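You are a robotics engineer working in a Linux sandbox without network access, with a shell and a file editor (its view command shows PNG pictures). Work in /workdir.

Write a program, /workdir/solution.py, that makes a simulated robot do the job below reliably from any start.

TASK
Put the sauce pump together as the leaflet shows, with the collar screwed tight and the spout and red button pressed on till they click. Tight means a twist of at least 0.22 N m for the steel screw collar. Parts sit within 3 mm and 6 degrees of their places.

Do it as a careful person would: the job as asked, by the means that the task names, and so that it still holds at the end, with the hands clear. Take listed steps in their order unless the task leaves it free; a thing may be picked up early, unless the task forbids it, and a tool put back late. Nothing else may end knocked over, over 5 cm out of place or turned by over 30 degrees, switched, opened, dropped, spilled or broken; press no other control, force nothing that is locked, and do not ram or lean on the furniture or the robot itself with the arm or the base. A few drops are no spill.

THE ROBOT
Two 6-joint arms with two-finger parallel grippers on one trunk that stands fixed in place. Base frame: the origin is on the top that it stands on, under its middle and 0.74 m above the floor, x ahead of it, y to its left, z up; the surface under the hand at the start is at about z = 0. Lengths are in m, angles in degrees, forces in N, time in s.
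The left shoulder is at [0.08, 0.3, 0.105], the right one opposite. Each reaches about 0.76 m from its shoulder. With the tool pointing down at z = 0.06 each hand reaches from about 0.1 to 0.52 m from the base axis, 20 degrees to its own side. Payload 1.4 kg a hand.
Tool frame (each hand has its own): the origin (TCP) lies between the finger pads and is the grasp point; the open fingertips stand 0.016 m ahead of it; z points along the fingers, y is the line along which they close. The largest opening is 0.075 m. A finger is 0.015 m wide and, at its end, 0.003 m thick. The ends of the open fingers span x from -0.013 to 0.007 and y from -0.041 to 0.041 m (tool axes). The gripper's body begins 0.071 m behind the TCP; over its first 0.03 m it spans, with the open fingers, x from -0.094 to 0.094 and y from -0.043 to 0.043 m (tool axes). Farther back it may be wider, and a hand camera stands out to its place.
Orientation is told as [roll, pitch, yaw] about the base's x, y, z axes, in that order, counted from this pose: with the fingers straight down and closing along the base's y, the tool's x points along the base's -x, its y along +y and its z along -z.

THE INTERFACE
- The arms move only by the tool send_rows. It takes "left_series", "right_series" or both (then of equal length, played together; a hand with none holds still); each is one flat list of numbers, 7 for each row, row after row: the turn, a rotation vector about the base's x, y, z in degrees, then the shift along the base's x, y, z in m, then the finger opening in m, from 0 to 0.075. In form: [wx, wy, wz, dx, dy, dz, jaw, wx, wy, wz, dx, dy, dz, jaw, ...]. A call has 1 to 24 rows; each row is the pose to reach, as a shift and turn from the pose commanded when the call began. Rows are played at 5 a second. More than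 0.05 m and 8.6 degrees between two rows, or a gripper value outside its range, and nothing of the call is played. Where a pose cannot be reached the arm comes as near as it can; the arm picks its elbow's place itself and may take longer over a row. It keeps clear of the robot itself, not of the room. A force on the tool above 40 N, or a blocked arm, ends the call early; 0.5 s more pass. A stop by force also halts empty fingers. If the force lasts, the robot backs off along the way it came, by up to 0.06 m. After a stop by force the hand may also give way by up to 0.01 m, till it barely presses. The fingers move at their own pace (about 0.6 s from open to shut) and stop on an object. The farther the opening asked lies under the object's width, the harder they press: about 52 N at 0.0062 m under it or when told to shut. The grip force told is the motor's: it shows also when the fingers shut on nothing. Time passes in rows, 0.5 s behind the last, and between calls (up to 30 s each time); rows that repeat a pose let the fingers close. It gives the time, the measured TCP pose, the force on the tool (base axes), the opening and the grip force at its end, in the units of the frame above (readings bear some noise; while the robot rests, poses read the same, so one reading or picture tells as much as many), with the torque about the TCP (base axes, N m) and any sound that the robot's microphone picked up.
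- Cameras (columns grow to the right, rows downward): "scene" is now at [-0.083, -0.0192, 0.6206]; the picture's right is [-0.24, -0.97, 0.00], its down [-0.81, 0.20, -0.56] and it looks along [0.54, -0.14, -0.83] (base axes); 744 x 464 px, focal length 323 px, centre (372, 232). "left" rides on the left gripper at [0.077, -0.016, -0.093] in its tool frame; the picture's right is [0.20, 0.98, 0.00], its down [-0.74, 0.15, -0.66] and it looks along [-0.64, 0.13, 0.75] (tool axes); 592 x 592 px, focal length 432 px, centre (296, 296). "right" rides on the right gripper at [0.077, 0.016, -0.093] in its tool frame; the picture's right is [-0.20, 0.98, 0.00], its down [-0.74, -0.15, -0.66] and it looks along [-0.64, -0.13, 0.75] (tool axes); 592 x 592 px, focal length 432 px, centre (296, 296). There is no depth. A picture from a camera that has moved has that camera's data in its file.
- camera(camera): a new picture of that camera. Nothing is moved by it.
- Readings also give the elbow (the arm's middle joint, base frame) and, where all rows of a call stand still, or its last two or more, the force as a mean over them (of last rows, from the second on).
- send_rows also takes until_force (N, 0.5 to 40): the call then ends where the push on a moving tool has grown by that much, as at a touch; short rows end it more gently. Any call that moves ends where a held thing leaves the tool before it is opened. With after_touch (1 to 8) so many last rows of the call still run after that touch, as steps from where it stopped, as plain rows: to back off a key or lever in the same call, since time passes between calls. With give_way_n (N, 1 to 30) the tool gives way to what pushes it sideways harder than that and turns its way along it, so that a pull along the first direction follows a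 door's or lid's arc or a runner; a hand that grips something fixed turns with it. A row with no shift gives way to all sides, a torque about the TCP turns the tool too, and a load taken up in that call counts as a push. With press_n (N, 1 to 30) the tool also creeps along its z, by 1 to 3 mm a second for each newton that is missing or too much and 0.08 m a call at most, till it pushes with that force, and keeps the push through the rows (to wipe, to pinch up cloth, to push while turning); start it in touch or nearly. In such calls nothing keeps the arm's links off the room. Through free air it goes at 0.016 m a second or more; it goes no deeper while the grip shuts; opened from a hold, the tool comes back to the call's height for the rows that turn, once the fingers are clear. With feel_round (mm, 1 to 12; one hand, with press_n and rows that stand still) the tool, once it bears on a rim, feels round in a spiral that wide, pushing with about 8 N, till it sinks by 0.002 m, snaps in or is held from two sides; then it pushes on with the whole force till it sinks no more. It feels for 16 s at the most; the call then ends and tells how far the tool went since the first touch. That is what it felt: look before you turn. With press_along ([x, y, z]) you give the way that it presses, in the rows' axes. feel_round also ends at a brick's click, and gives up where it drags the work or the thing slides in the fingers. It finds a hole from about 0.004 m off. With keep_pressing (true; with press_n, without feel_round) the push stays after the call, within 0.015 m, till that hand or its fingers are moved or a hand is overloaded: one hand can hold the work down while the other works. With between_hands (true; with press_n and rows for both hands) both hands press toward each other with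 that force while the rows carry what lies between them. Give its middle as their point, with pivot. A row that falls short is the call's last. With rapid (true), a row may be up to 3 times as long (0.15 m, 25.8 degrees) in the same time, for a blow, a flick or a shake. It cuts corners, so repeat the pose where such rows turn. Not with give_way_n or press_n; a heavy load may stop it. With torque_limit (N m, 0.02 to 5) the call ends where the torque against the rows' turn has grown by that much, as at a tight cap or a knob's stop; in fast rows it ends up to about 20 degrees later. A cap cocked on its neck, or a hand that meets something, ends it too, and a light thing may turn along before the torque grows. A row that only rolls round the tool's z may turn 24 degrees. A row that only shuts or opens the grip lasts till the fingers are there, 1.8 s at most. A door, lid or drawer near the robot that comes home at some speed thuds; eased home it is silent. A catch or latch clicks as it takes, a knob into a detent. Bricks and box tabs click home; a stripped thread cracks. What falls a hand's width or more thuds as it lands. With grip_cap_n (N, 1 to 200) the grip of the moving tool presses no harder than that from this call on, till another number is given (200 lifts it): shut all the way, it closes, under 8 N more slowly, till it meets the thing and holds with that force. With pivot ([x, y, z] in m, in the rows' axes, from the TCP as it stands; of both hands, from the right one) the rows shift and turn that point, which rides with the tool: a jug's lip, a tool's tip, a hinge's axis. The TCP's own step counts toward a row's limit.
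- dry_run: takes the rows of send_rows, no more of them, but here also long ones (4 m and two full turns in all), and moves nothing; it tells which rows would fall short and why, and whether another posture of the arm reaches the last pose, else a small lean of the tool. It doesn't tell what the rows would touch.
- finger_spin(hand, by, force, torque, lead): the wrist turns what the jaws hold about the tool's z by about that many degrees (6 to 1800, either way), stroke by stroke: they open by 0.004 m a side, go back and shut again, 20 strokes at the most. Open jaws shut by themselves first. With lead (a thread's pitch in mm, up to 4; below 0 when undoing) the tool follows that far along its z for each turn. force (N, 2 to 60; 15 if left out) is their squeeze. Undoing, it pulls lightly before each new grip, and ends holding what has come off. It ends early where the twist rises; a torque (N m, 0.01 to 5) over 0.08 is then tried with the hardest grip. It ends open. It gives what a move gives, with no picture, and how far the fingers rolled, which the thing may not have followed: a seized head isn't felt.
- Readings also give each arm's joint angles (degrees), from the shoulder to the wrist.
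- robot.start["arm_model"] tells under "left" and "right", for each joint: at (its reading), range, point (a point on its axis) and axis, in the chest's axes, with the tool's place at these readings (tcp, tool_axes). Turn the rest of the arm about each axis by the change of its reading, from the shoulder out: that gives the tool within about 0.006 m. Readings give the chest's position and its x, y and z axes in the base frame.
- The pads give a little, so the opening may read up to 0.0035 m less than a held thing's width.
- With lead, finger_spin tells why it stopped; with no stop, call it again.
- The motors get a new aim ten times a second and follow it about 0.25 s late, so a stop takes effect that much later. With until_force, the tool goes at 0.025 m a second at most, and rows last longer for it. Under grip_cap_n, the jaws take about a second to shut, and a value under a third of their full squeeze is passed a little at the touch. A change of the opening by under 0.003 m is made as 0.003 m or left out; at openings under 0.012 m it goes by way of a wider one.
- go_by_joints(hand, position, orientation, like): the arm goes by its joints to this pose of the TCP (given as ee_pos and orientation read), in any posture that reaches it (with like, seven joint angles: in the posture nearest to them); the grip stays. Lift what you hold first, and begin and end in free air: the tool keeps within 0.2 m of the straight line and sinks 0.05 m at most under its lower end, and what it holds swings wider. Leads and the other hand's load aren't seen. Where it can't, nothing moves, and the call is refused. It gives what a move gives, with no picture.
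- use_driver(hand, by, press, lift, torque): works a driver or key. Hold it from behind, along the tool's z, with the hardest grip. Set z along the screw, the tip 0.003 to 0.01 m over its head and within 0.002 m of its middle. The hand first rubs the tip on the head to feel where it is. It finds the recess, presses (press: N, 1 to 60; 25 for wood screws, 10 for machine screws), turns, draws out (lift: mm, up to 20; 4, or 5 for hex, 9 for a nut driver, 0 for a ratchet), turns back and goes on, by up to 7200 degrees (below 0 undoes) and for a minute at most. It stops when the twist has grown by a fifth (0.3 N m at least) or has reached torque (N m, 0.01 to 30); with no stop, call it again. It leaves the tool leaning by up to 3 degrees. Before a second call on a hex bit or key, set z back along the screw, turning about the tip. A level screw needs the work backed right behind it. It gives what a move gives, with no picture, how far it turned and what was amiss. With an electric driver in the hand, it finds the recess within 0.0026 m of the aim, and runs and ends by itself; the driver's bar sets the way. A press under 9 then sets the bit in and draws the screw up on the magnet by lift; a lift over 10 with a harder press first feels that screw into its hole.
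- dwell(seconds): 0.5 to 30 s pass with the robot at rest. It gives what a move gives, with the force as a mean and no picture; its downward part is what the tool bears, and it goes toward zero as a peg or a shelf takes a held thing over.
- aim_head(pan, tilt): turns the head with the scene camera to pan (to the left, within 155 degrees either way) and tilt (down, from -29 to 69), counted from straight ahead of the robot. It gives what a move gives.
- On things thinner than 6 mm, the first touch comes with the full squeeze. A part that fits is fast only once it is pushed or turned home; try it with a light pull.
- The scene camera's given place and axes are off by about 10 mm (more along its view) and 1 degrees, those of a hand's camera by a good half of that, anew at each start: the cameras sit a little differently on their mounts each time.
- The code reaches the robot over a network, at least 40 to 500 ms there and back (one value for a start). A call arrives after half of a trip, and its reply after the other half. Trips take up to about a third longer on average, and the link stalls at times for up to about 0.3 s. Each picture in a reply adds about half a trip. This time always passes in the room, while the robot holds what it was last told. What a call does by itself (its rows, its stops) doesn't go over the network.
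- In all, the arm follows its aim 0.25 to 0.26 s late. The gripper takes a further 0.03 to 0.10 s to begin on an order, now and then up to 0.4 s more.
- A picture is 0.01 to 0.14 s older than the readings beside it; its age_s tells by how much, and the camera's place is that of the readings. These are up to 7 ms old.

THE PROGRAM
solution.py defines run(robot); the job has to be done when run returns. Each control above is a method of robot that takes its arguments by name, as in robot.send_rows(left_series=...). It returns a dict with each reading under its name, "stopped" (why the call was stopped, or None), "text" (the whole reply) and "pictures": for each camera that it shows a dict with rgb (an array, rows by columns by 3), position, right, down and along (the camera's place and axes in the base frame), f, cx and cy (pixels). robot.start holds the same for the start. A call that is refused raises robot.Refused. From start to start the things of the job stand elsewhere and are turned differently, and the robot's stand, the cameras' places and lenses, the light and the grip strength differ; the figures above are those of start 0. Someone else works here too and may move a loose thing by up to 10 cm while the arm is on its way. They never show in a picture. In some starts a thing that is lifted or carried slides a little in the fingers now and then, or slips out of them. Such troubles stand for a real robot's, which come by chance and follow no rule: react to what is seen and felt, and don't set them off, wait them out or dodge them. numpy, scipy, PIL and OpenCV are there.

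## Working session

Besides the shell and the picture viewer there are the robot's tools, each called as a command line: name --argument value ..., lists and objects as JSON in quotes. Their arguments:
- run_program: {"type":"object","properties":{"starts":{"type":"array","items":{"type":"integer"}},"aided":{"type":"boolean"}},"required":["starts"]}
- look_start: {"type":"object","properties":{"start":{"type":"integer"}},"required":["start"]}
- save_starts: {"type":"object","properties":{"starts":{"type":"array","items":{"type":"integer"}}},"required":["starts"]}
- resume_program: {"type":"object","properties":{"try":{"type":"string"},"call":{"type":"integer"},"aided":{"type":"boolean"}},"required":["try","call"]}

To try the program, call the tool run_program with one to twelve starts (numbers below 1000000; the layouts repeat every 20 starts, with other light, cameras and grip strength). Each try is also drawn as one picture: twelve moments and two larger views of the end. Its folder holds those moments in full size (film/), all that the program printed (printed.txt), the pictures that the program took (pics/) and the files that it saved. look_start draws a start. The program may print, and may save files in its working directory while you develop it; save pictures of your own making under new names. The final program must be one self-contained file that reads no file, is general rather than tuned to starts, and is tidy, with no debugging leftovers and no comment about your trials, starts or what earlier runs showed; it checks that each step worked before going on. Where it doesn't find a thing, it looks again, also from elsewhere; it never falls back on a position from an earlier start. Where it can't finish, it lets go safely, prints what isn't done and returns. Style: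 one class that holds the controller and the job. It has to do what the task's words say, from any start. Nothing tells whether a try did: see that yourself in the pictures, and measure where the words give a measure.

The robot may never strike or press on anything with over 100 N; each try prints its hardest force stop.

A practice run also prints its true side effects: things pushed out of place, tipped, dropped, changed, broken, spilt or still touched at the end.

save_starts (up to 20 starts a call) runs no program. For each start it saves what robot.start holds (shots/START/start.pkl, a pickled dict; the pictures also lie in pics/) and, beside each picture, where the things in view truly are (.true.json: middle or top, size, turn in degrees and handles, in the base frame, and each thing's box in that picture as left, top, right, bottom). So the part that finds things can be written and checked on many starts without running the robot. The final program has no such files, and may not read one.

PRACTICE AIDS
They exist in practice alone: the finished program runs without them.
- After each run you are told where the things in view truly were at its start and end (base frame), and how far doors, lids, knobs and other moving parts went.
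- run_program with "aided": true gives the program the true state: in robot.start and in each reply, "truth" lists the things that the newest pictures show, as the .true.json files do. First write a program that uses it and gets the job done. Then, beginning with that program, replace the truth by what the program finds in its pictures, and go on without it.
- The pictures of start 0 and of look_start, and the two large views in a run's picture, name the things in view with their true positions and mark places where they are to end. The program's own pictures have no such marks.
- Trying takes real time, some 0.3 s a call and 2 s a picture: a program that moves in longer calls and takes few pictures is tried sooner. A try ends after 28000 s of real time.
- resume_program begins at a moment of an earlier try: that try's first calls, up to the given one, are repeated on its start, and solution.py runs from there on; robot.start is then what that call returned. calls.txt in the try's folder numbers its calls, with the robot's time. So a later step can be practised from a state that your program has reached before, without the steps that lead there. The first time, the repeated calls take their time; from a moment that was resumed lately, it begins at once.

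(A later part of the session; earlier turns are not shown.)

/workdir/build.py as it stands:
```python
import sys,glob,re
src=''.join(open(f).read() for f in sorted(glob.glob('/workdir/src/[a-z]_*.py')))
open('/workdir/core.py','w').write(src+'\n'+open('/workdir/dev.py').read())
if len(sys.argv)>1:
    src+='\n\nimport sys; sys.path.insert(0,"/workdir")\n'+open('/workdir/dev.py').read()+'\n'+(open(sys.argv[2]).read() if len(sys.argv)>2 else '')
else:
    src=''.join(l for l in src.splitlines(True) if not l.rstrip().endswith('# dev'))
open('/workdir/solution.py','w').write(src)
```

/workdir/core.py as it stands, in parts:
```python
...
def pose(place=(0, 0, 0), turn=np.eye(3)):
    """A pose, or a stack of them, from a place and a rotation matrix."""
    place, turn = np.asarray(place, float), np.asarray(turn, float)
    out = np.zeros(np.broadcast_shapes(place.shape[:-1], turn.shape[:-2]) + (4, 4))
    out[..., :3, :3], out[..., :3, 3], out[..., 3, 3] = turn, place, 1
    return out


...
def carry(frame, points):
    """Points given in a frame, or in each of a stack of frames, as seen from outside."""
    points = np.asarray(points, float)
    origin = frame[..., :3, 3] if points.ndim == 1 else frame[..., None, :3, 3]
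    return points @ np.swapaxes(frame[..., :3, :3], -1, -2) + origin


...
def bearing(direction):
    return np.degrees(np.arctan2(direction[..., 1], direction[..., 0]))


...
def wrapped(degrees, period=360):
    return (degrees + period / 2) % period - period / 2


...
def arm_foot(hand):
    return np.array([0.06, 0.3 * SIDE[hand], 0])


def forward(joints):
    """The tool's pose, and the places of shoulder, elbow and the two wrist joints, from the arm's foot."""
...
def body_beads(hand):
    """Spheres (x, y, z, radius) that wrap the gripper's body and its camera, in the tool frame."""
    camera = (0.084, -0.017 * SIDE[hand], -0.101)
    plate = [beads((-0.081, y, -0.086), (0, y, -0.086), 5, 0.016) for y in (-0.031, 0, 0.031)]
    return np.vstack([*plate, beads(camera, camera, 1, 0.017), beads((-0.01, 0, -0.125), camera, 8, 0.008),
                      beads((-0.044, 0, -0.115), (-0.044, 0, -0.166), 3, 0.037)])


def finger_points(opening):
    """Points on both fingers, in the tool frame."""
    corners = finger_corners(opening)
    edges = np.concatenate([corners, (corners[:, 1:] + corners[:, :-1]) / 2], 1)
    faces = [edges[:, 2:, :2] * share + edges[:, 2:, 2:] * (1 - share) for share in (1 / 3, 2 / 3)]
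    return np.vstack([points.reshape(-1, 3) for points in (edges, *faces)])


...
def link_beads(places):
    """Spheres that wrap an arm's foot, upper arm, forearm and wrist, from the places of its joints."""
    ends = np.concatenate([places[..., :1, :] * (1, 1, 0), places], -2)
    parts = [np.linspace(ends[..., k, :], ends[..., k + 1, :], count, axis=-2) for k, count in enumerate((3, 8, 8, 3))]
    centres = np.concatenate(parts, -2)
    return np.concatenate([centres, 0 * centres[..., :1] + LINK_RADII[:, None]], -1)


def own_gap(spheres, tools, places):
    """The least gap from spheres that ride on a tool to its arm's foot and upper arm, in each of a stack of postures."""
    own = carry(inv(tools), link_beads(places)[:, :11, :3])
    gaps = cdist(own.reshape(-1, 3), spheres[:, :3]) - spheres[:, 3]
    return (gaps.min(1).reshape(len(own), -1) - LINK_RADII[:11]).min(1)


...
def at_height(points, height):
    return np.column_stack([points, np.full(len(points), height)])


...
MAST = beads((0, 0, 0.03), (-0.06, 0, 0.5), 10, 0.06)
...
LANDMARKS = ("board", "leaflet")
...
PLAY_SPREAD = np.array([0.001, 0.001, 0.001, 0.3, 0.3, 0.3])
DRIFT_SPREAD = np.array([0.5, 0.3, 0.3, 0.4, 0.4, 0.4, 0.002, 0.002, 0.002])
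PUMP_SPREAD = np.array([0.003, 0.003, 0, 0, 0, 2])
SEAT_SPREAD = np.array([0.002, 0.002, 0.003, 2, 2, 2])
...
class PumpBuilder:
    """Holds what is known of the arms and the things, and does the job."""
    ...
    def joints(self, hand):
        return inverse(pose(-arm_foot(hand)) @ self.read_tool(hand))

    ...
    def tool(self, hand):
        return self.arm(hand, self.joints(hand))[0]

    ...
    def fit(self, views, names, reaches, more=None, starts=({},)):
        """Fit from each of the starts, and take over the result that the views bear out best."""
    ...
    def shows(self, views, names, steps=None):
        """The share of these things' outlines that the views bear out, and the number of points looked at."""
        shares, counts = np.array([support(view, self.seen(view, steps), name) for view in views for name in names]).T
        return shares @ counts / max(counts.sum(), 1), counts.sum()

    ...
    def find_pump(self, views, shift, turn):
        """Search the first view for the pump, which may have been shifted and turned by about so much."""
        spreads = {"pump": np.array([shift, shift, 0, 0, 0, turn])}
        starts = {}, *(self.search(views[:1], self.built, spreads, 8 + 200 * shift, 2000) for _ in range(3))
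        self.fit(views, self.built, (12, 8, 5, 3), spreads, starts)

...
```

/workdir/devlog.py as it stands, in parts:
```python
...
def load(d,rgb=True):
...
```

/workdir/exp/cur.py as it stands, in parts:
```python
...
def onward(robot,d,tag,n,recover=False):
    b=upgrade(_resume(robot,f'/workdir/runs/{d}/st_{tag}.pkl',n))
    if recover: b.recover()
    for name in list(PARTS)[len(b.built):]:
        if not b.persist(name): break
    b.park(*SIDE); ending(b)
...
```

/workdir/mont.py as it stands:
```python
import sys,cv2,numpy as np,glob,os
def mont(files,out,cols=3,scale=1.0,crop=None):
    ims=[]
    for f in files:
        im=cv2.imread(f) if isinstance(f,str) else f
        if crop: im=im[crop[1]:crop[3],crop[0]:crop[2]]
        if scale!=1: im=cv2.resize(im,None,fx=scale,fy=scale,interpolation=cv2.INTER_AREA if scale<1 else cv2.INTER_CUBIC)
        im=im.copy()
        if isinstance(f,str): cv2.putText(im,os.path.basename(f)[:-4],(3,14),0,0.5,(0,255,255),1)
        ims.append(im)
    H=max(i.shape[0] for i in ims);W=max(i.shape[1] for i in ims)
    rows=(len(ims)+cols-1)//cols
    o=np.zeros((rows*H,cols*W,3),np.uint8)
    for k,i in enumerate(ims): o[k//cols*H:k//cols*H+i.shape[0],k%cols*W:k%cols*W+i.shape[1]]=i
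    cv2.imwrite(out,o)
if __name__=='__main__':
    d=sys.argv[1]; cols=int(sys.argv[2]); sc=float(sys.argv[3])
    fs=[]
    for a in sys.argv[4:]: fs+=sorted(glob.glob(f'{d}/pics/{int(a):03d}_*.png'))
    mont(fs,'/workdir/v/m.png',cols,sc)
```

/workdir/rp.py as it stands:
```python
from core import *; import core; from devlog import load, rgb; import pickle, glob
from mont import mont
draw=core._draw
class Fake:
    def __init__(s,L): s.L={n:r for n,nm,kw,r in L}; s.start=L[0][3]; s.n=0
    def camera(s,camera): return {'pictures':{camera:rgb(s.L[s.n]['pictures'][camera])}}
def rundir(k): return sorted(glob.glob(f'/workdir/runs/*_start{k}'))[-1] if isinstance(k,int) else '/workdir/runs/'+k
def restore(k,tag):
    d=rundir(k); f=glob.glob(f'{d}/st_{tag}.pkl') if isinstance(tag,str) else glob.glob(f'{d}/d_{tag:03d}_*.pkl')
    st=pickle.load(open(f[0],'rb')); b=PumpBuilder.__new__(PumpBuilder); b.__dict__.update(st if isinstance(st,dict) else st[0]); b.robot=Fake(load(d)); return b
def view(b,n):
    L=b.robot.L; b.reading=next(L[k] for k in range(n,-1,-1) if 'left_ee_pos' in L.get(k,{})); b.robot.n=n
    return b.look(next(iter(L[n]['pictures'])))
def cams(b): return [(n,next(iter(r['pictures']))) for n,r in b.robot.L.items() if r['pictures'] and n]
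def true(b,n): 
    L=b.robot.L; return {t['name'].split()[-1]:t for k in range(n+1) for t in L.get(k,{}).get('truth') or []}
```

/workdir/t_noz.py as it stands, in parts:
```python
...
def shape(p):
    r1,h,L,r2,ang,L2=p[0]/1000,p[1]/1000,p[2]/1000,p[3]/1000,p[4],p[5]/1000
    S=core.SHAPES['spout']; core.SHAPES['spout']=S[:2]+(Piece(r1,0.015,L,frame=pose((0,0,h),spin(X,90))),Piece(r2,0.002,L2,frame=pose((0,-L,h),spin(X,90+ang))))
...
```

View /workdir/v/m.png

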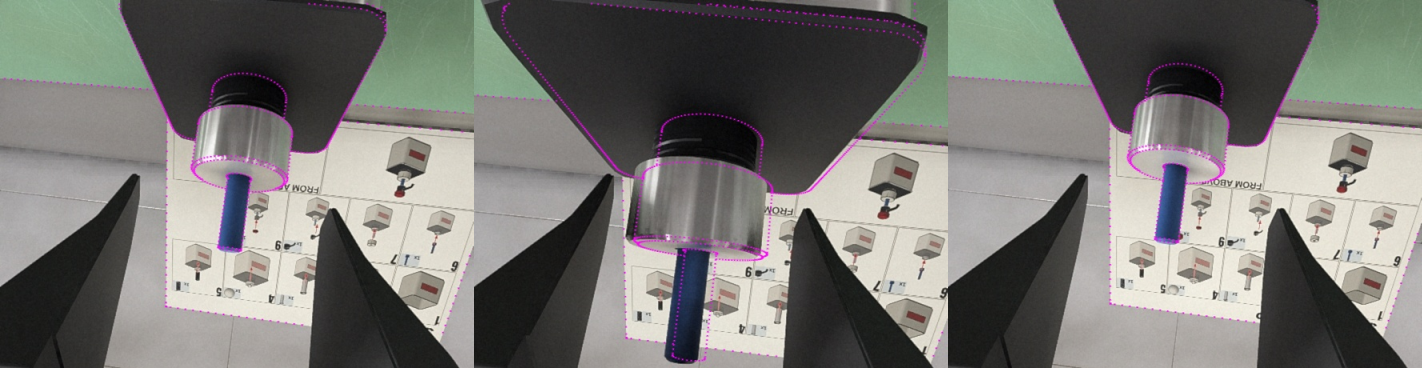

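```bash
cd /workdir; f(){ grep -v '   settle' runs/031_start$1/dev.txt | grep -B$3 -m$4 "TROUBLE $2" | sed 's/  */ /g; s/tcp \[[^]]*\]//; s/ wall.*//' | cut -c1-190; echo; }; f 0 collar 9 2; f 4 collar 7 1; f 4 barrel 4 1; f 9 ball 6 1; f 13 spring 7 2
```

```text
[175 296s] seen 0.78 [-1.5 -1.6 0. ] [-0.2 -0.1 -0.1 -0.2 1. 0. -0. 0.5 0.5]
[178 302s] shut  F [ 0.1 -0.4 0.9] T [-1. 6. -1.] w 48.2 g 52 | 
[180 308s] watch left 1.0 -60.0 50.0 0.3 0.99
[184 311s] sight grip [ 2.9 2.4 -3.4] [-0.4 1.6 -0. ] jar [0.3 0.1] tool [-1.6 1.7 0.8] [75 32 90 85 78 82] at [ -1.5 -6.1 216.8]
[188 316s] sight grip [0. 0.1 0.1] [-0.1 -0.1 0.1] jar [-0.1 0.4] tool [ 0.5 -0.3 -0.2] [70 18 99 97 82 84] at [ 0.2 1.1 201.8]
[191 318s] sight grip [-0.1 -0.1 0. ] [-0. -0. 0.] jar [0. 0.2] tool [ 0.5 -0. -0.1] [70 20 99 97 82 86] at [ -0.4 0.7 201.5]
[194 321s] sight grip [-0. 0. 0.] [ 0. -0. -0.] jar [-0.1 -0. ] tool [-0. 0.2 0. ] [73 21 93 97 81 86] at [ -1.1 0.6 202.5]
[196 328s] lower [ 0. -0.3 166.2][ 0.2 -0.3]  F [1.6 1. 0.6] T [ 2. -2. -2.] w 48.2 g 52 | 
[197 330s] lower [ -2.7 1.6 148.3][ 1.9 -2.3]  F [-1.4 -1. 4.5] T [-12. 15. -3.] w 48.2 g 52 | 
[197 330s] TROUBLE collar the collar is stuck above its place
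[197 330s] MARK trouble_197
[202 342s] watch left 1.0 -60.0 50.0 0.3 0.99
[206 345s] sight grip [-0.1 -0. 0. ] [-0.1 -0. 0.1] jar [0.2 0.1] tool [-0.6 1.7 0.9] [71 31 87 86 71 82] at [ 0.8 -1.2 217. ]
[212 353s] sight grip [-0.6 -0.4 0.7] [ 0. -0.1 -0. ] jar [-0.2 -0.3] tool [-0.3 0.6 -0.4] [71 41 98 93 81 84] at [ -2.4 0.6 200.7]
[215 355s] sight grip [ 0.1 0.1 -0.2] [-0. 0. 0.] jar [-0. -0.] tool [-0.1 0.3 -0.1] [70 34 97 93 84 86] at [ -1.3 -0.5 200.8]
[216 362s] lower [ -1.2 -0.3 166.8][-0.2 0. ]  F [ 0.3 0.2 -0.1] T [ 1. 3. -2.] w 48.2 g 52 | 
[217 364s] lower [ -3.5 1.9 148. ][ 1.2 -2. ]  F [-1.2 -0.3 4.5] T [-11. 16. 1.] w 48.2 g 52 | 
[217 364s] TROUBLE collar the collar is stuck above its place

[224 322s] seen 0.8 [-0.4 -0.3 0. ] [-0.2 -0.1 -0.1 0. 0.2 0.3 3.6 0.9 0.2]
[227 327s] shut  F [-0.8 0. -0.1] T [-2. 1. 1.] w 47.8 g 58 | 
[229 332s] watch left 0.97 -50.0 50.0 0.3 0.98
[233 336s] sight grip [ 1.4 0.5 -0.5] [ 0.1 -0. -0.2] jar [-0.1 -0.3] tool [0.1 0. 1.6] [75 53 92 91 80 81] at [ -1.3 -1.2 220.4]
[236 340s] sight grip [-0.2 -0.1 0.2] [ 0.1 -0.1 -0.1] jar [-0.1 0. ] tool [-0.2 -0.3 -0.3] [77 50 98 99 81 81] at [ 1.1 1.4 201. ]
[237 346s] lower [ 1.5 0.7 165.8][-0.2 -0.1]  F [-1. -0.6 -2.4] T [ 1. -3. -2.] w 47.8 g 58 | 
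[238 348s] lower [ 3.5 1.1 148.6][-2.2 -1.2]  F [-1.3 -1.5 5.4] T [-15. 10. -2.] w 47.8 g 58 | 
[238 348s] TROUBLE collar the collar is stuck above its place

[103 143s] STOPPED  F [-0.7 0.2 0.2] T [6. 2. 1.] w 69.1 g 0 | left hand out of reach, approached as far as the arm can: row 1 (row 1: the arm would meet the robot's body; short by 0.006 m a
[104 144s] STOPPED  F [-0.7 -1.8 0.9] T [5. 2. 3.] w 69.1 g 0 | left hand out of reach, approached as far as the arm can: row 1 (row 1: the arm would meet the robot's body; short by 0.006 m 
[105 144s] STOPPED  F [-0.8 -0.7 -0.1] T [4. 0. 2.] w 69.1 g 0 | left hand out of reach, approached as far as the arm can: row 1 (row 1: the arm would meet the robot's body; short by 0.006 m
[106 146s] shut  F [-1.3 -0.7 1.6] T [ 4. -7. 0.] w 0.0 g 44 | 
[108 149s] TROUBLE barrel the left hand missed the barrel

[78 138s] MARK barrel
[78 138s] take ball left 0.97 lean 30 False
[82 145s] seen 0.81 [ 0.3 -0.2 0. ] [ 0. -0.1 -0.1 -0.1 0.2 0.2 0.8 -0.2 -0.5]
[87 152s] shut  F [ 0.2 -0.2 0.4] T [-2. 1. -2.] w 13.9 g 56 | 
[89 158s] watch right 0.8 40.0 50.0 0.3 0.97
[93 162s] sight grip [ 0.9 -0.2 -1.9] [ 0.1 0.3 -0. ] jar [-0.4 0.3] tool [-0. 0. -1.1] [39 0 61 57 75 81] at [ -2.5 0.3 166.9]
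[93 162s] TROUBLE ball the ball doesn't show over the pump

[122 204s] MARK ball
[122 204s] take spring left 0.99 lean 35 False
[126 212s] seen 1.0 [4.6 0.3 0. ] [-0.2 -0. -0.1 -0.2 -0.4 -0.1 -0. -0.5 1. ]
[130 219s] shut  F [0.5 0.1 0.2] T [-2. 3. -3.] w 22.4 g 51 | 
[132 224s] watch right 0.99 50.0 40.0 0.3 0.94
[136 228s] sight grip [ 0.4 0.1 -3. ] [-0.5 -0.2 0.4] jar [-0.2 0.1] tool [0.7 1.1 0.4] [63 67 67 78 71 80] at [ -1.6 2.2 168.4]
[140 234s] sight grip [ 0.6 -0.2 -1.1] [ 0.1 -0.1 -0. ] jar [-0.1 -0. ] tool [-0.3 0.1 -0.9] [32 18 55 73 64 84] at [ -0.2 -0.2 149.1]
[140 234s] TROUBLE spring the spring doesn't show over the pump
[140 234s] MARK trouble_140
[145 248s] watch right 0.99 50.0 40.0 0.3 0.94
[149 251s] sight grip [ 1.5 0.1 -0.8] [-0.5 0.1 0.3] jar [0.2 0. ] tool [0.6 1.5 0.5] [71 24 62 74 74 83] at [ -6. 4.3 161.2]
[153 257s] sight grip [-2. 0.3 1. ] [-0.3 -0.2 0.2] jar [ 0.2 -0.1] tool [-0.1 0.4 -0.7] [33 15 49 73 62 84] at [ 1.4 -2.6 149.6]
[153 257s] TROUBLE spring the spring doesn't show over the pump
```

```bash
cd /workdir; export OMP_NUM_THREADS=1 OPENBLAS_NUM_THREADS=1; cat > sh.py <<'E'
import sys,glob,cv2,numpy as np
from mont import mont
ims=[]
for a in sys.argv[3:]:
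    if '_' in a: d='/workdir/runs/'+a.replace('_','_start'); continue
    n,*k=a.split('.'); im=cv2.imread(glob.glob(f'{d}/d_{int(n):03d}_*.jpg')[0])
    P=[im[:,i:i+592] for i in range(0,im.shape[1],592)]
    ims+=[P[int(j)] for j in k[0]] if k else P
mont(ims,'/workdir/v/m.png',int(sys.argv[1]),float(sys.argv[2]),crop=(60,0,532,400))
E
python3 sh.py 4 0.8 031_9 93 031_13 140 031_0 184 194; grep -h 'left hand out' runs/031_start4/dev.txt | head -2 | cut -c100-520; grep 'take barrel' runs/031_start4/dev.txt
```

```text
t of reach, approached as far as the arm can: row 4 (row 4: the arm would meet the robot's body; short by 0.012 m and 0.0 degrees)
t of reach, approached as far as the arm can: row 1 (row 1: the arm would meet the robot's body; short by 0.007 m and 0.0 degrees)
[92 123s] take barrel left 0.85 lean 65 False
[111 157s] take barrel left 0.85 lean 65 False
```

View /workdir/v/m.png

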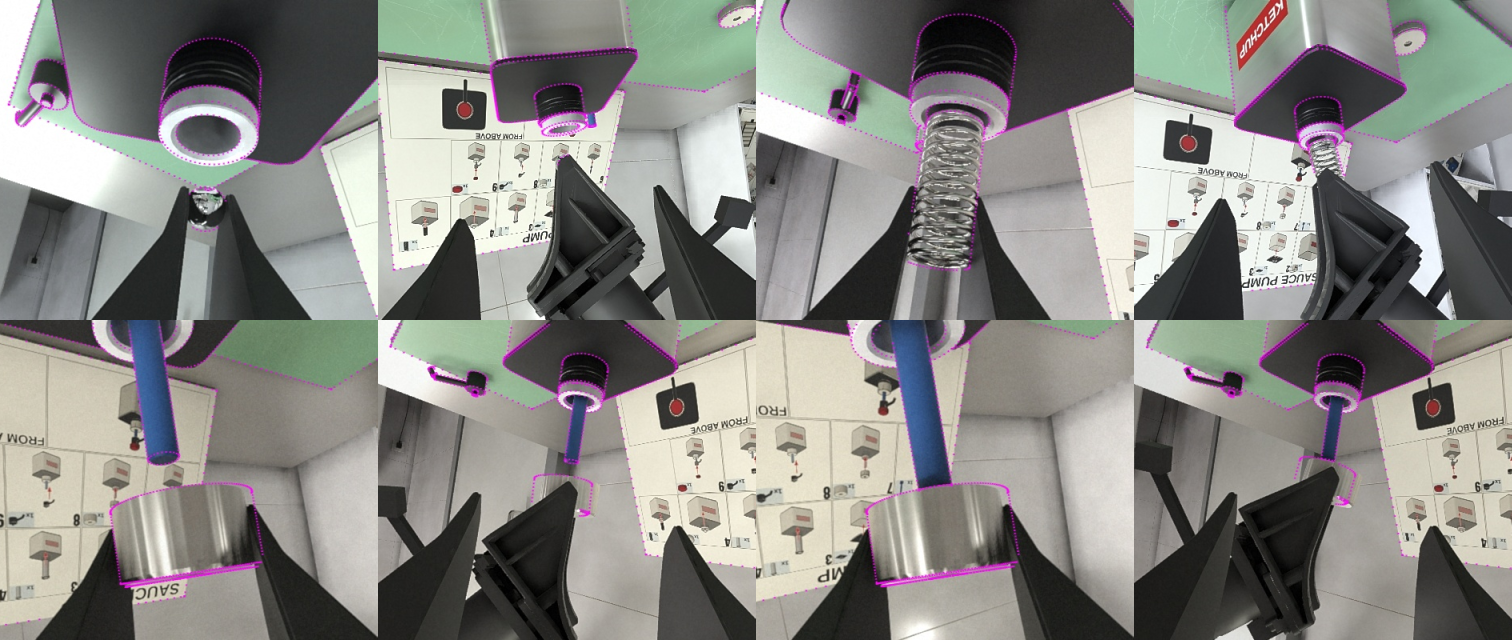

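```bash
cd /workdir; export OMP_NUM_THREADS=1 OPENBLAS_NUM_THREADS=1; cat > t_z.py <<'E'
from rp import *
np.set_printoptions(precision=1,suppress=True,linewidth=200)
for f in sorted(glob.glob('runs/*/log.pkl')):
  try: L=load(f[:-8],False)
  except Exception: continue
  seen=0
  for n,nm,kw,r in L:
    if 'would meet' in r.get('text','') and seen<3 and 'left_ee_pos' in r:
        seen+=1; h='left' if 'left_series' in kw else 'right'
        b=PumpBuilder.__new__(PumpBuilder); b.reading=r; q=b.joints(h); tool,pl=forward(q); tool=pose(arm_foot(h))@tool; pl=pl+arm_foot(h)
        rigid=np.vstack([at_height(finger_points(r[h+'_width']),0),body_beads(h)]); P=np.vstack([np.c_[carry(tool,rigid[:,:3]),rigid[:,3]],link_beads(pl)[7:]])
        g=cdist(P[:,:3],MAST[:,:3])-0.06-P[:,3:]; i=g.min(1).argmin()
        print(f[5:-8],n,h,q,'tcp',tool[:3,3]*1000,'own',round(own_gap(rigid,*[x[None] for x in forward(q)])[0]*1000),'mast',round(g.min()*1000),P[i]*1000,r['text'].split('would meet')[1][:40])
E
python3 t_z.py; ls runs/031_start4/film | head -3
```

```text
008_start10 27 left [-52.6  14.8  -6.9  59.1  12.1 -32. ] tcp [311.6  -9.  149.1] own 211 mast 138 [193.7  15.5 204.3  17. ]  the robot's body; short by 0.0 m and 0.
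018_start14 157 left [-42.9 -40.8  49.3  52.4   6.2  -8.3] tcp [197.8 187.7  97.3] own -8 mast 159 [132.2 162.8 153.9   0. ]  the robot's body; short by 0.014 m and 
018_start14 158 left [-42.9 -40.8  49.3  52.4   6.2  -8.3] tcp [197.8 187.7  97.3] own -8 mast 159 [132.2 162.8 153.9   0. ]  the robot's body; short by 0.007 m and 
018_start14 159 left [-42.9 -40.8  49.3  52.4   6.2  -8.3] tcp [197.7 187.8  97.3] own -8 mast 159 [132.1 162.9 153.9   0. ]  the robot's body; short by 0.007 m and 
031_start4 98 left [-115.   -16.6   54.1   57.7   25.1   53.6] tcp [ 98.  138.5  49.9] own 22 mast 11 [ 5.1 69.  93.5  0. ]  the robot's body; short by 0.012 m and 
031_start4 99 left [-114.9  -16.6   54.3   57.6   25.1   53.8] tcp [ 98.5 138.8  49.6] own 22 mast 11 [ 5.5 69.4 92.9  0. ]  the robot's body; short by 0.007 m and 
031_start4 100 left [-114.9  -16.6   54.3   57.6   25.1   53.8] tcp [ 98.5 138.8  49.6] own 22 mast 11 [ 5.5 69.4 92.9  0. ]  the robot's body; short by 0.007 m and 
00_0s.png
01_99s.png
02_179s.png
```

```bash
cd /workdir; python3 -c "
import cv2; a=cv2.imread('runs/031_start4/film/01_99s.png'); print(a.shape); cv2.imwrite('v/m.png',cv2.resize(a,None,fx=700/a.shape[1],fy=700/a.shape[1],interpolation=cv2.INTER_AREA))"
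```

```text
(400, 640, 3)
```

View /workdir/v/m.png

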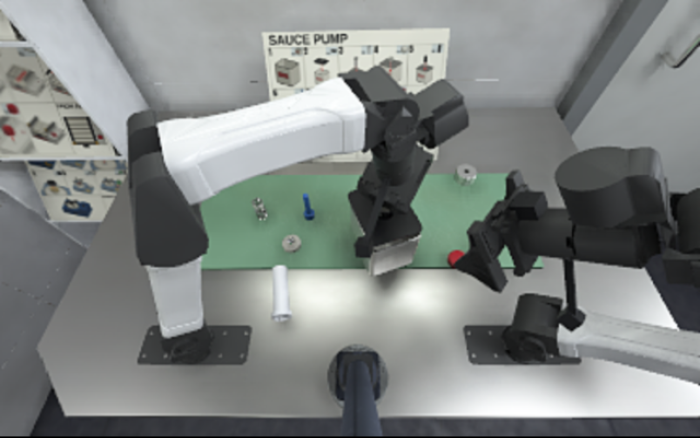

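```bash
cd /workdir; f(){ grep -v '   settle\|^\S* \S* \(sight\|watch\|lower\|further\|idle\|screw\|twist\|STOPPED.*torque\|stroke\|MARK\|push\|TRUE\)\|isn.t tight' runs/031_start$1/dev.txt | sed 's/  */ /g; s/ wall.*//; s/\(seen [0-9.]* \[[^]]*\]\).*/\1/; s/ T \[[^]]*\]//; s/tcp \[[^]]*\]//' | cut -c1-150 | awk '/find/{printf "%s ", $4 $5 $6; next} {print}'; echo; }; f 5; f 1 | head -12; f 1 | grep -A8 -B3 slipped
```

```text
lid(79,0.85) jar(97,0.71) lid(597,0.81) jar(668,0.77) button(75,0.7) piston(147,0.71) spout(-47,0.17) barrel(199,0.86) collar(213,0.77) rest(42,0.88) spring(59,0.81) spout(-24,0.24) spout(96,0.78) [26 39s] take jar left 0.66 lean 25 [28.9 1.6]
[29 62s] seen 0.85 [ 0.3 -0.2 0. ]
[32 68s] shut  F [-0.9 1.2 -0. ] w 2.9 g 56 | 
[36 78s] down  F [-1.5 -0.4 -5.6] w 2.9 g 56 | 
jar(77,0.78) [40 85s] take lid left 0.97 lean 25 False
[43 90s] seen 0.81 [-0.2 -0.4 0. ]
[47 98s] shut  F [-1.3 0.3 0.2] w 38.0 g 56 | 
[49 101s] TROUBLE lid the lid slipped out of the left hand
lid(80,0.86) [52 104s] take lid left 0.96 lean 25 False
[55 110s] seen 0.81 [ 0.2 -0.5 0. ]
[58 117s] shut  F [1. 0. 1.1] w 38.0 g 56 | 
[60 122s] TROUBLE lid the lid slipped out of the left hand
lid(79,0.85) [63 124s] take lid left 0.93 lean 25 False
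[66 132s] seen 0.67 [0.8 1.3 0. ]
[69 139s] shut  F [0.6 0.3 0.6] w 38.2 g 56 | 
[115 204s] inspect lid 0.79 719.0 [ 0.3 -1.6 104.1] 0.5 label 0.05
[115 204s] take barrel left 0.95 lean 45 False
[119 214s] seen 0.77 [-0.3 0.2 0. ]
[122 221s] shut  F [-0.2 -0.1 0.4] w 36.7 g 56 | 
[142 253s] inspect barrel 0.71 215.0 [ 3.9 -2.3 41.5] 2.1 label 0.26
[142 253s] take ball left 1.0 lean 25 False
[146 261s] seen 0.86 [-0.3 -0. 0. ]
[150 270s] shut  F [0.1 0.5 0.1] w 14.1 g 55 | 
[163 291s] take spring left 0.97 lean 35 False
[167 300s] seen 0.94 [0.6 1.7 0. ]
[174 311s] shut  F [1.2 0. 0.6] w 22.5 g 56 | 
[188 336s] take piston right 0.08 lean 105 [ 28.4 -14.3]
[192 344s] seen 0.96 [-0.6 -0. 0.1]
[196 352s] shut  F [-0.4 0.1 -0. ] w 10.5 g 55 | 
[200 360s] down  F [-0.2 -0.7 2.6] w 10.5 g 56 | 
[202 363s] take piston right 0.55 lean 95 False
[205 365s] seen 0.9 [ 1.9 -1.5 0. ]
[208 372s] shut  F [1.2 0.7 0.7] w 10.7 g 56 | 
[227 403s] inspect piston 0.94 126.0 [ 2.1 0.7 117.8] 0.2 label 0.31
[227 403s] take collar right 0.97 lean 35 False
[231 412s] seen 0.86 [-0.1 0. 0. ]
[234 419s] shut  F [-0.5 -0.5 0.4] w 47.7 g 55 | 
[235 421s] TROUBLE collar the collar slipped out of the right hand
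collar(31,0.75) [238 424s] take collar right 0.97 lean 35 False
[241 430s] seen 0.85 [ 0.1 -0.2 0. ]
[244 437s] shut  F [-0. 0.2 0.6] w 47.7 g 56 | 
[882 1514s] END

lid(134,0.93) jar(98,0.75) lid(827,0.85) jar(271,0.73) button(107,0.8) piston(333,0.86) spout(66,0.71) barrel(302,0.87) collar(57,0.89) rest(120,0.88) spring(92,0.81) [26 32s] take jar right 0.61 lean 25 [ 24.9 -11.7]
[29 55s] seen 0.74 [ 0.3 -1. 0.1]
[32 60s] shut  F [0.2 0.1 0.9] w 2.9 g 52 | 
[36 66s] down  F [-0.5 0.9 -7.5] w 2.9 g 54 | 
jar(107,0.75) [40 73s] take lid left 0.91 lean 30 False
[43 79s] seen 0.77 [-0. 0.2 0. ]
[48 86s] shut  F [ 0.1 -0.2 -0.1] w 37.9 g 53 | 
[83 126s] inspect lid 0.77 601.0 [ 0.5 0.2 104.3] 0.1 label 0.19
[83 126s] take barrel left 0.95 lean 45 False
[87 135s] seen 0.73 [-0.6 0.1 0. ]
[91 141s] shut  F [-0.1 -0.4 0. ] w 36.5 g 53 | 
[116 172s] inspect barrel 0.65 209.0 [ 4. -1.4 41.4] 2.1 label 0.26
[203 299s] take collar right 0.97 lean 35 False
[206 303s] seen 0.84 [0. 0.4 0. ]
[209 307s] shut  F [0.1 0.1 0.7] w 47.8 g 53 | 
[210 309s] TROUBLE collar the collar slipped out of the right hand
collar(52,0.87) [213 312s] take collar right 0.92 lean 35 False
[216 317s] seen 0.83 [-1.3 2.2 0. ]
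[219 322s] shut  F [-0.5 -0.2 0.8] w 47.8 g 53 | 
[1059 1460s] END
```

```bash
cd /workdir; export OMP_NUM_THREADS=1 OPENBLAS_NUM_THREADS=1; cat > t_z.py <<'E'
from rp import *
import sys
def show(run,ns,name):
  L=load('runs/'+run,False)
  for n,nm,kw,r in L:
    if n in ns:
        h='left' if 'left_series' in kw else 'right'
        t=[(t['centre'],t['tilt'],t['yaw']) for t in r.get('truth') or [] if t['name'].endswith(name)]
        print(run,n,nm,len(kw.get(h+'_series',[]))//7,r.get('t'),r.get(h+'_ee_pos'),r.get(h+'_width'),r.get('stopped'),r.get('heard'),t)
show('031_start5',(47,48,49,51,58,59,60,62,234,235,237),'lid'); show('031_start5',(234,235,237),'collar'); show('031_start1',(209,210,212),'collar')
E
python3 t_z.py
```

```text
031_start5 47 send_rows 2 98.0 [0.4049, 0.1736, 0.0417] 0.038 None None [([0.407, 0.172, 0.029], 0, -164.0)]
031_start5 48 send_rows 4 99.7 [0.4013, 0.1739, 0.0614] 0.038 None None [([0.403, 0.174, 0.049], 1, -164.0)]
031_start5 49 send_rows 13 101.3 [0.401, 0.1786, 0.1874] 0.0 stopped in row 4 (left hand): the held thing left the tool; the commanded pose is now the measured one None [([0.411, 0.172, 0.029], 0, -168.0)]
031_start5 51 camera 0 None None None None None [([0.411, 0.172, 0.029], 0, -168.0)]
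031_start5 58 send_rows 2 117.2 [0.4105, 0.1723, 0.0425] 0.038 None None [([0.411, 0.173, 0.029], 0, -168.0)]
031_start5 59 send_rows 4 118.8 [0.4076, 0.1741, 0.0616] 0.038 None None [([0.407, 0.174, 0.048], 1, -168.0)]
031_start5 60 send_rows 13 121.6 [0.3756, 0.1371, 0.2141] 0.0 stopped in row 7 (left hand): the held thing left the tool; the commanded pose is now the measured one None [([0.405, 0.188, 0.029], 0, -168.0)]
031_start5 62 camera 0 None None None None None [([0.405, 0.188, 0.029], 0, -168.0)]
031_start5 234 send_rows 2 419.2 [0.361, -0.2352, 0.0312] 0.0477 None None [([0.283, 0.021, 0.133], 0, 180.0)]
031_start5 235 send_rows 4 421.0 [0.3603, -0.2363, 0.0546] 0.0 stopped in row 4 (right hand): the held thing left the tool; the commanded pose is now the measured one None [([0.283, 0.021, 0.133], 0, 180.0)]
031_start5 237 camera 0 None None None None None [([0.283, 0.021, 0.133], 0, 180.0)]
031_start5 234 send_rows 2 419.2 [0.361, -0.2352, 0.0312] 0.0477 None None [([0.366, -0.237, 0.025], 1, 167.0)]
031_start5 235 send_rows 4 421.0 [0.3603, -0.2363, 0.0546] 0.0 stopped in row 4 (right hand): the held thing left the tool; the commanded pose is now the measured one None [([0.364, -0.238, 0.025], 0, 171.0)]
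031_start5 237 camera 0 None None None None None [([0.364, -0.238, 0.025], 0, 171.0)]
031_start1 209 send_rows 2 307.4 [0.2736, -0.253, 0.0417] 0.0478 None None [([0.281, -0.26, 0.025], 0, -90.0)]
031_start1 210 send_rows 4 308.8 [0.2736, -0.253, 0.0682] 0.0059 stopped in row 4 (right hand): the held thing left the tool; the commanded pose is now the measured one None [([0.279, -0.26, 0.025], 0, -89.0)]
031_start1 212 camera 0 None None None None None [([0.279, -0.26, 0.025], 0, -89.0)]
```

```bash
cd /workdir; export OMP_NUM_THREADS=1 OPENBLAS_NUM_THREADS=1; python3 build.py; cat > t_z.py <<'E'
from rp import *
import time
for run,ns in (('031_start13',(270,496,584,705)),('031_start0',(356,483,529,651)),('031_start1',(438,835,1028)),('031_start4',(532,617)),('031_start9',(525,571,857)),('031_start5',(620,767))):
  for n in ns:
    o=[]
    for mode in (0,1,2):
        b=restore(run,n); v=view(b,n); T=true(b,n); t=time.time()
        still=dict.fromkeys(b.built,np.zeros(6))
        sp={v.camera:DRIFT_SPREAD/2}|dict.fromkeys(LANDMARKS,PLAY_SPREAD)|{'pump':PUMP_SPREAD}|still|{'collar':SEAT_SPREAD*(0,0,.5,0,0,0)}
        if mode==1: b.fit([v],[*b.built,*LANDMARKS],(24,16,10,6,4,3),sp)
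        if mode==2: b.find_pump([v],0.002,3); b.fit([v],[*b.built,*LANDMARKS],(6,4,3,3,2),sp)
        o.append(f"{b.shows([v],b.built)[0]:.2f} {b.shows([v],['collar'])[0]:.2f} z{(inv(b.things['jar'])@b.things['collar'])[2,3]*1000:.1f} y{wrapped(bearing(b.things['lid'][:3,0])-T['lid']['yaw'],180):.1f} {time.time()-t:.1f}s")
    print(run,n,' | '.join(o),'true z',round(T['collar']['foot_top_z'][0]*1000-12))
E
python3 t_z.py
```

```text
031_start13 270 0.29 0.32 z134.9 y-0.1 0.1s | 0.73 0.68 z134.5 y0.2 0.2s | 0.74 0.72 z135.3 y0.3 2.4s true z 133
031_start13 496 0.15 0.20 z125.3 y14.8 0.1s | 0.44 0.68 z124.6 y11.9 0.2s | 0.73 0.70 z125.3 y0.5 2.6s true z 125
031_start13 584 0.30 0.30 z124.8 y3.0 0.1s | 0.75 0.78 z124.8 y0.3 0.2s | 0.78 0.75 z125.0 y0.4 2.8s true z 125
031_start13 705 0.21 0.28 z125.6 y12.4 0.1s | 0.39 0.47 z125.7 y5.3 0.2s | 0.74 0.66 z125.8 y0.5 2.9s true z 125
031_start0 356 0.31 0.68 z125.1 y0.5 0.1s | 0.32 0.69 z125.1 y0.5 0.2s | 0.34 0.67 z125.1 y1.1 2.7s true z 126
031_start0 483 0.25 0.53 z123.7 y6.0 0.1s | 0.35 0.57 z124.2 y3.1 0.2s | 0.39 0.62 z123.7 y0.1 2.6s true z 125
031_start0 529 0.24 0.50 z123.8 y3.7 0.1s | 0.40 0.68 z124.4 y0.4 0.2s | 0.44 0.64 z123.9 y-0.3 2.7s true z 125
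031_start0 651 0.21 0.53 z124.9 y1.4 0.1s | 0.35 0.63 z124.0 y-1.0 0.3s | 0.41 0.64 z124.6 y-0.1 2.8s true z 125
031_start1 438 0.33 0.48 z122.9 y3.5 0.1s | 0.55 0.71 z122.9 y1.1 0.2s | 0.70 0.68 z123.2 y-0.4 2.8s true z 125
031_start1 835 0.28 0.37 z122.9 y10.0 0.1s | 0.47 0.69 z124.4 y3.9 0.3s | 0.53 0.66 z122.9 y0.5 3.1s true z 125
031_start1 1028 0.13 0.31 z123.6 y4.4 0.1s | 0.34 0.55 z123.4 y1.5 0.2s | 0.47 0.62 z124.6 y1.6 2.9s true z 125
031_start4 532 0.22 0.37 z124.9 y11.8 0.1s | 0.44 0.57 z125.5 y9.1 0.2s | 0.76 0.72 z125.1 y0.2 2.5s true z 125
031_start4 617 0.18 0.25 z124.4 y11.9 0.1s | 0.52 0.78 z123.5 y6.2 0.2s | 0.78 0.77 z125.0 y0.1 2.4s true z 125
031_start9 525 0.25 0.51 z124.8 y8.1 0.1s | 0.39 0.58 z124.5 y4.1 0.2s | 0.53 0.63 z124.6 y1.9 2.7s true z 125
031_start9 571 0.16 0.29 z123.9 y11.2 0.1s | 0.43 0.68 z124.3 y3.9 0.2s | 0.56 0.76 z123.7 y0.3 2.5s true z 125
031_start9 857 0.34 0.38 z118.6 y7.1 0.1s | 0.48 0.57 z119.2 y3.8 0.2s | 0.55 0.61 z119.5 y0.3 3.0s true z 125
031_start5 620 0.33 0.58 z119.9 y32.5 0.1s | 0.37 0.62 z119.3 y30.6 0.3s | 0.38 0.62 z120.0 y30.6 3.3s true z 125
031_start5 767 0.21 0.23 z124.1 y6.5 0.1s | 0.66 0.69 z123.7 y-0.2 0.3s | 0.70 0.69 z124.3 y-0.5 2.8s true z 125
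```

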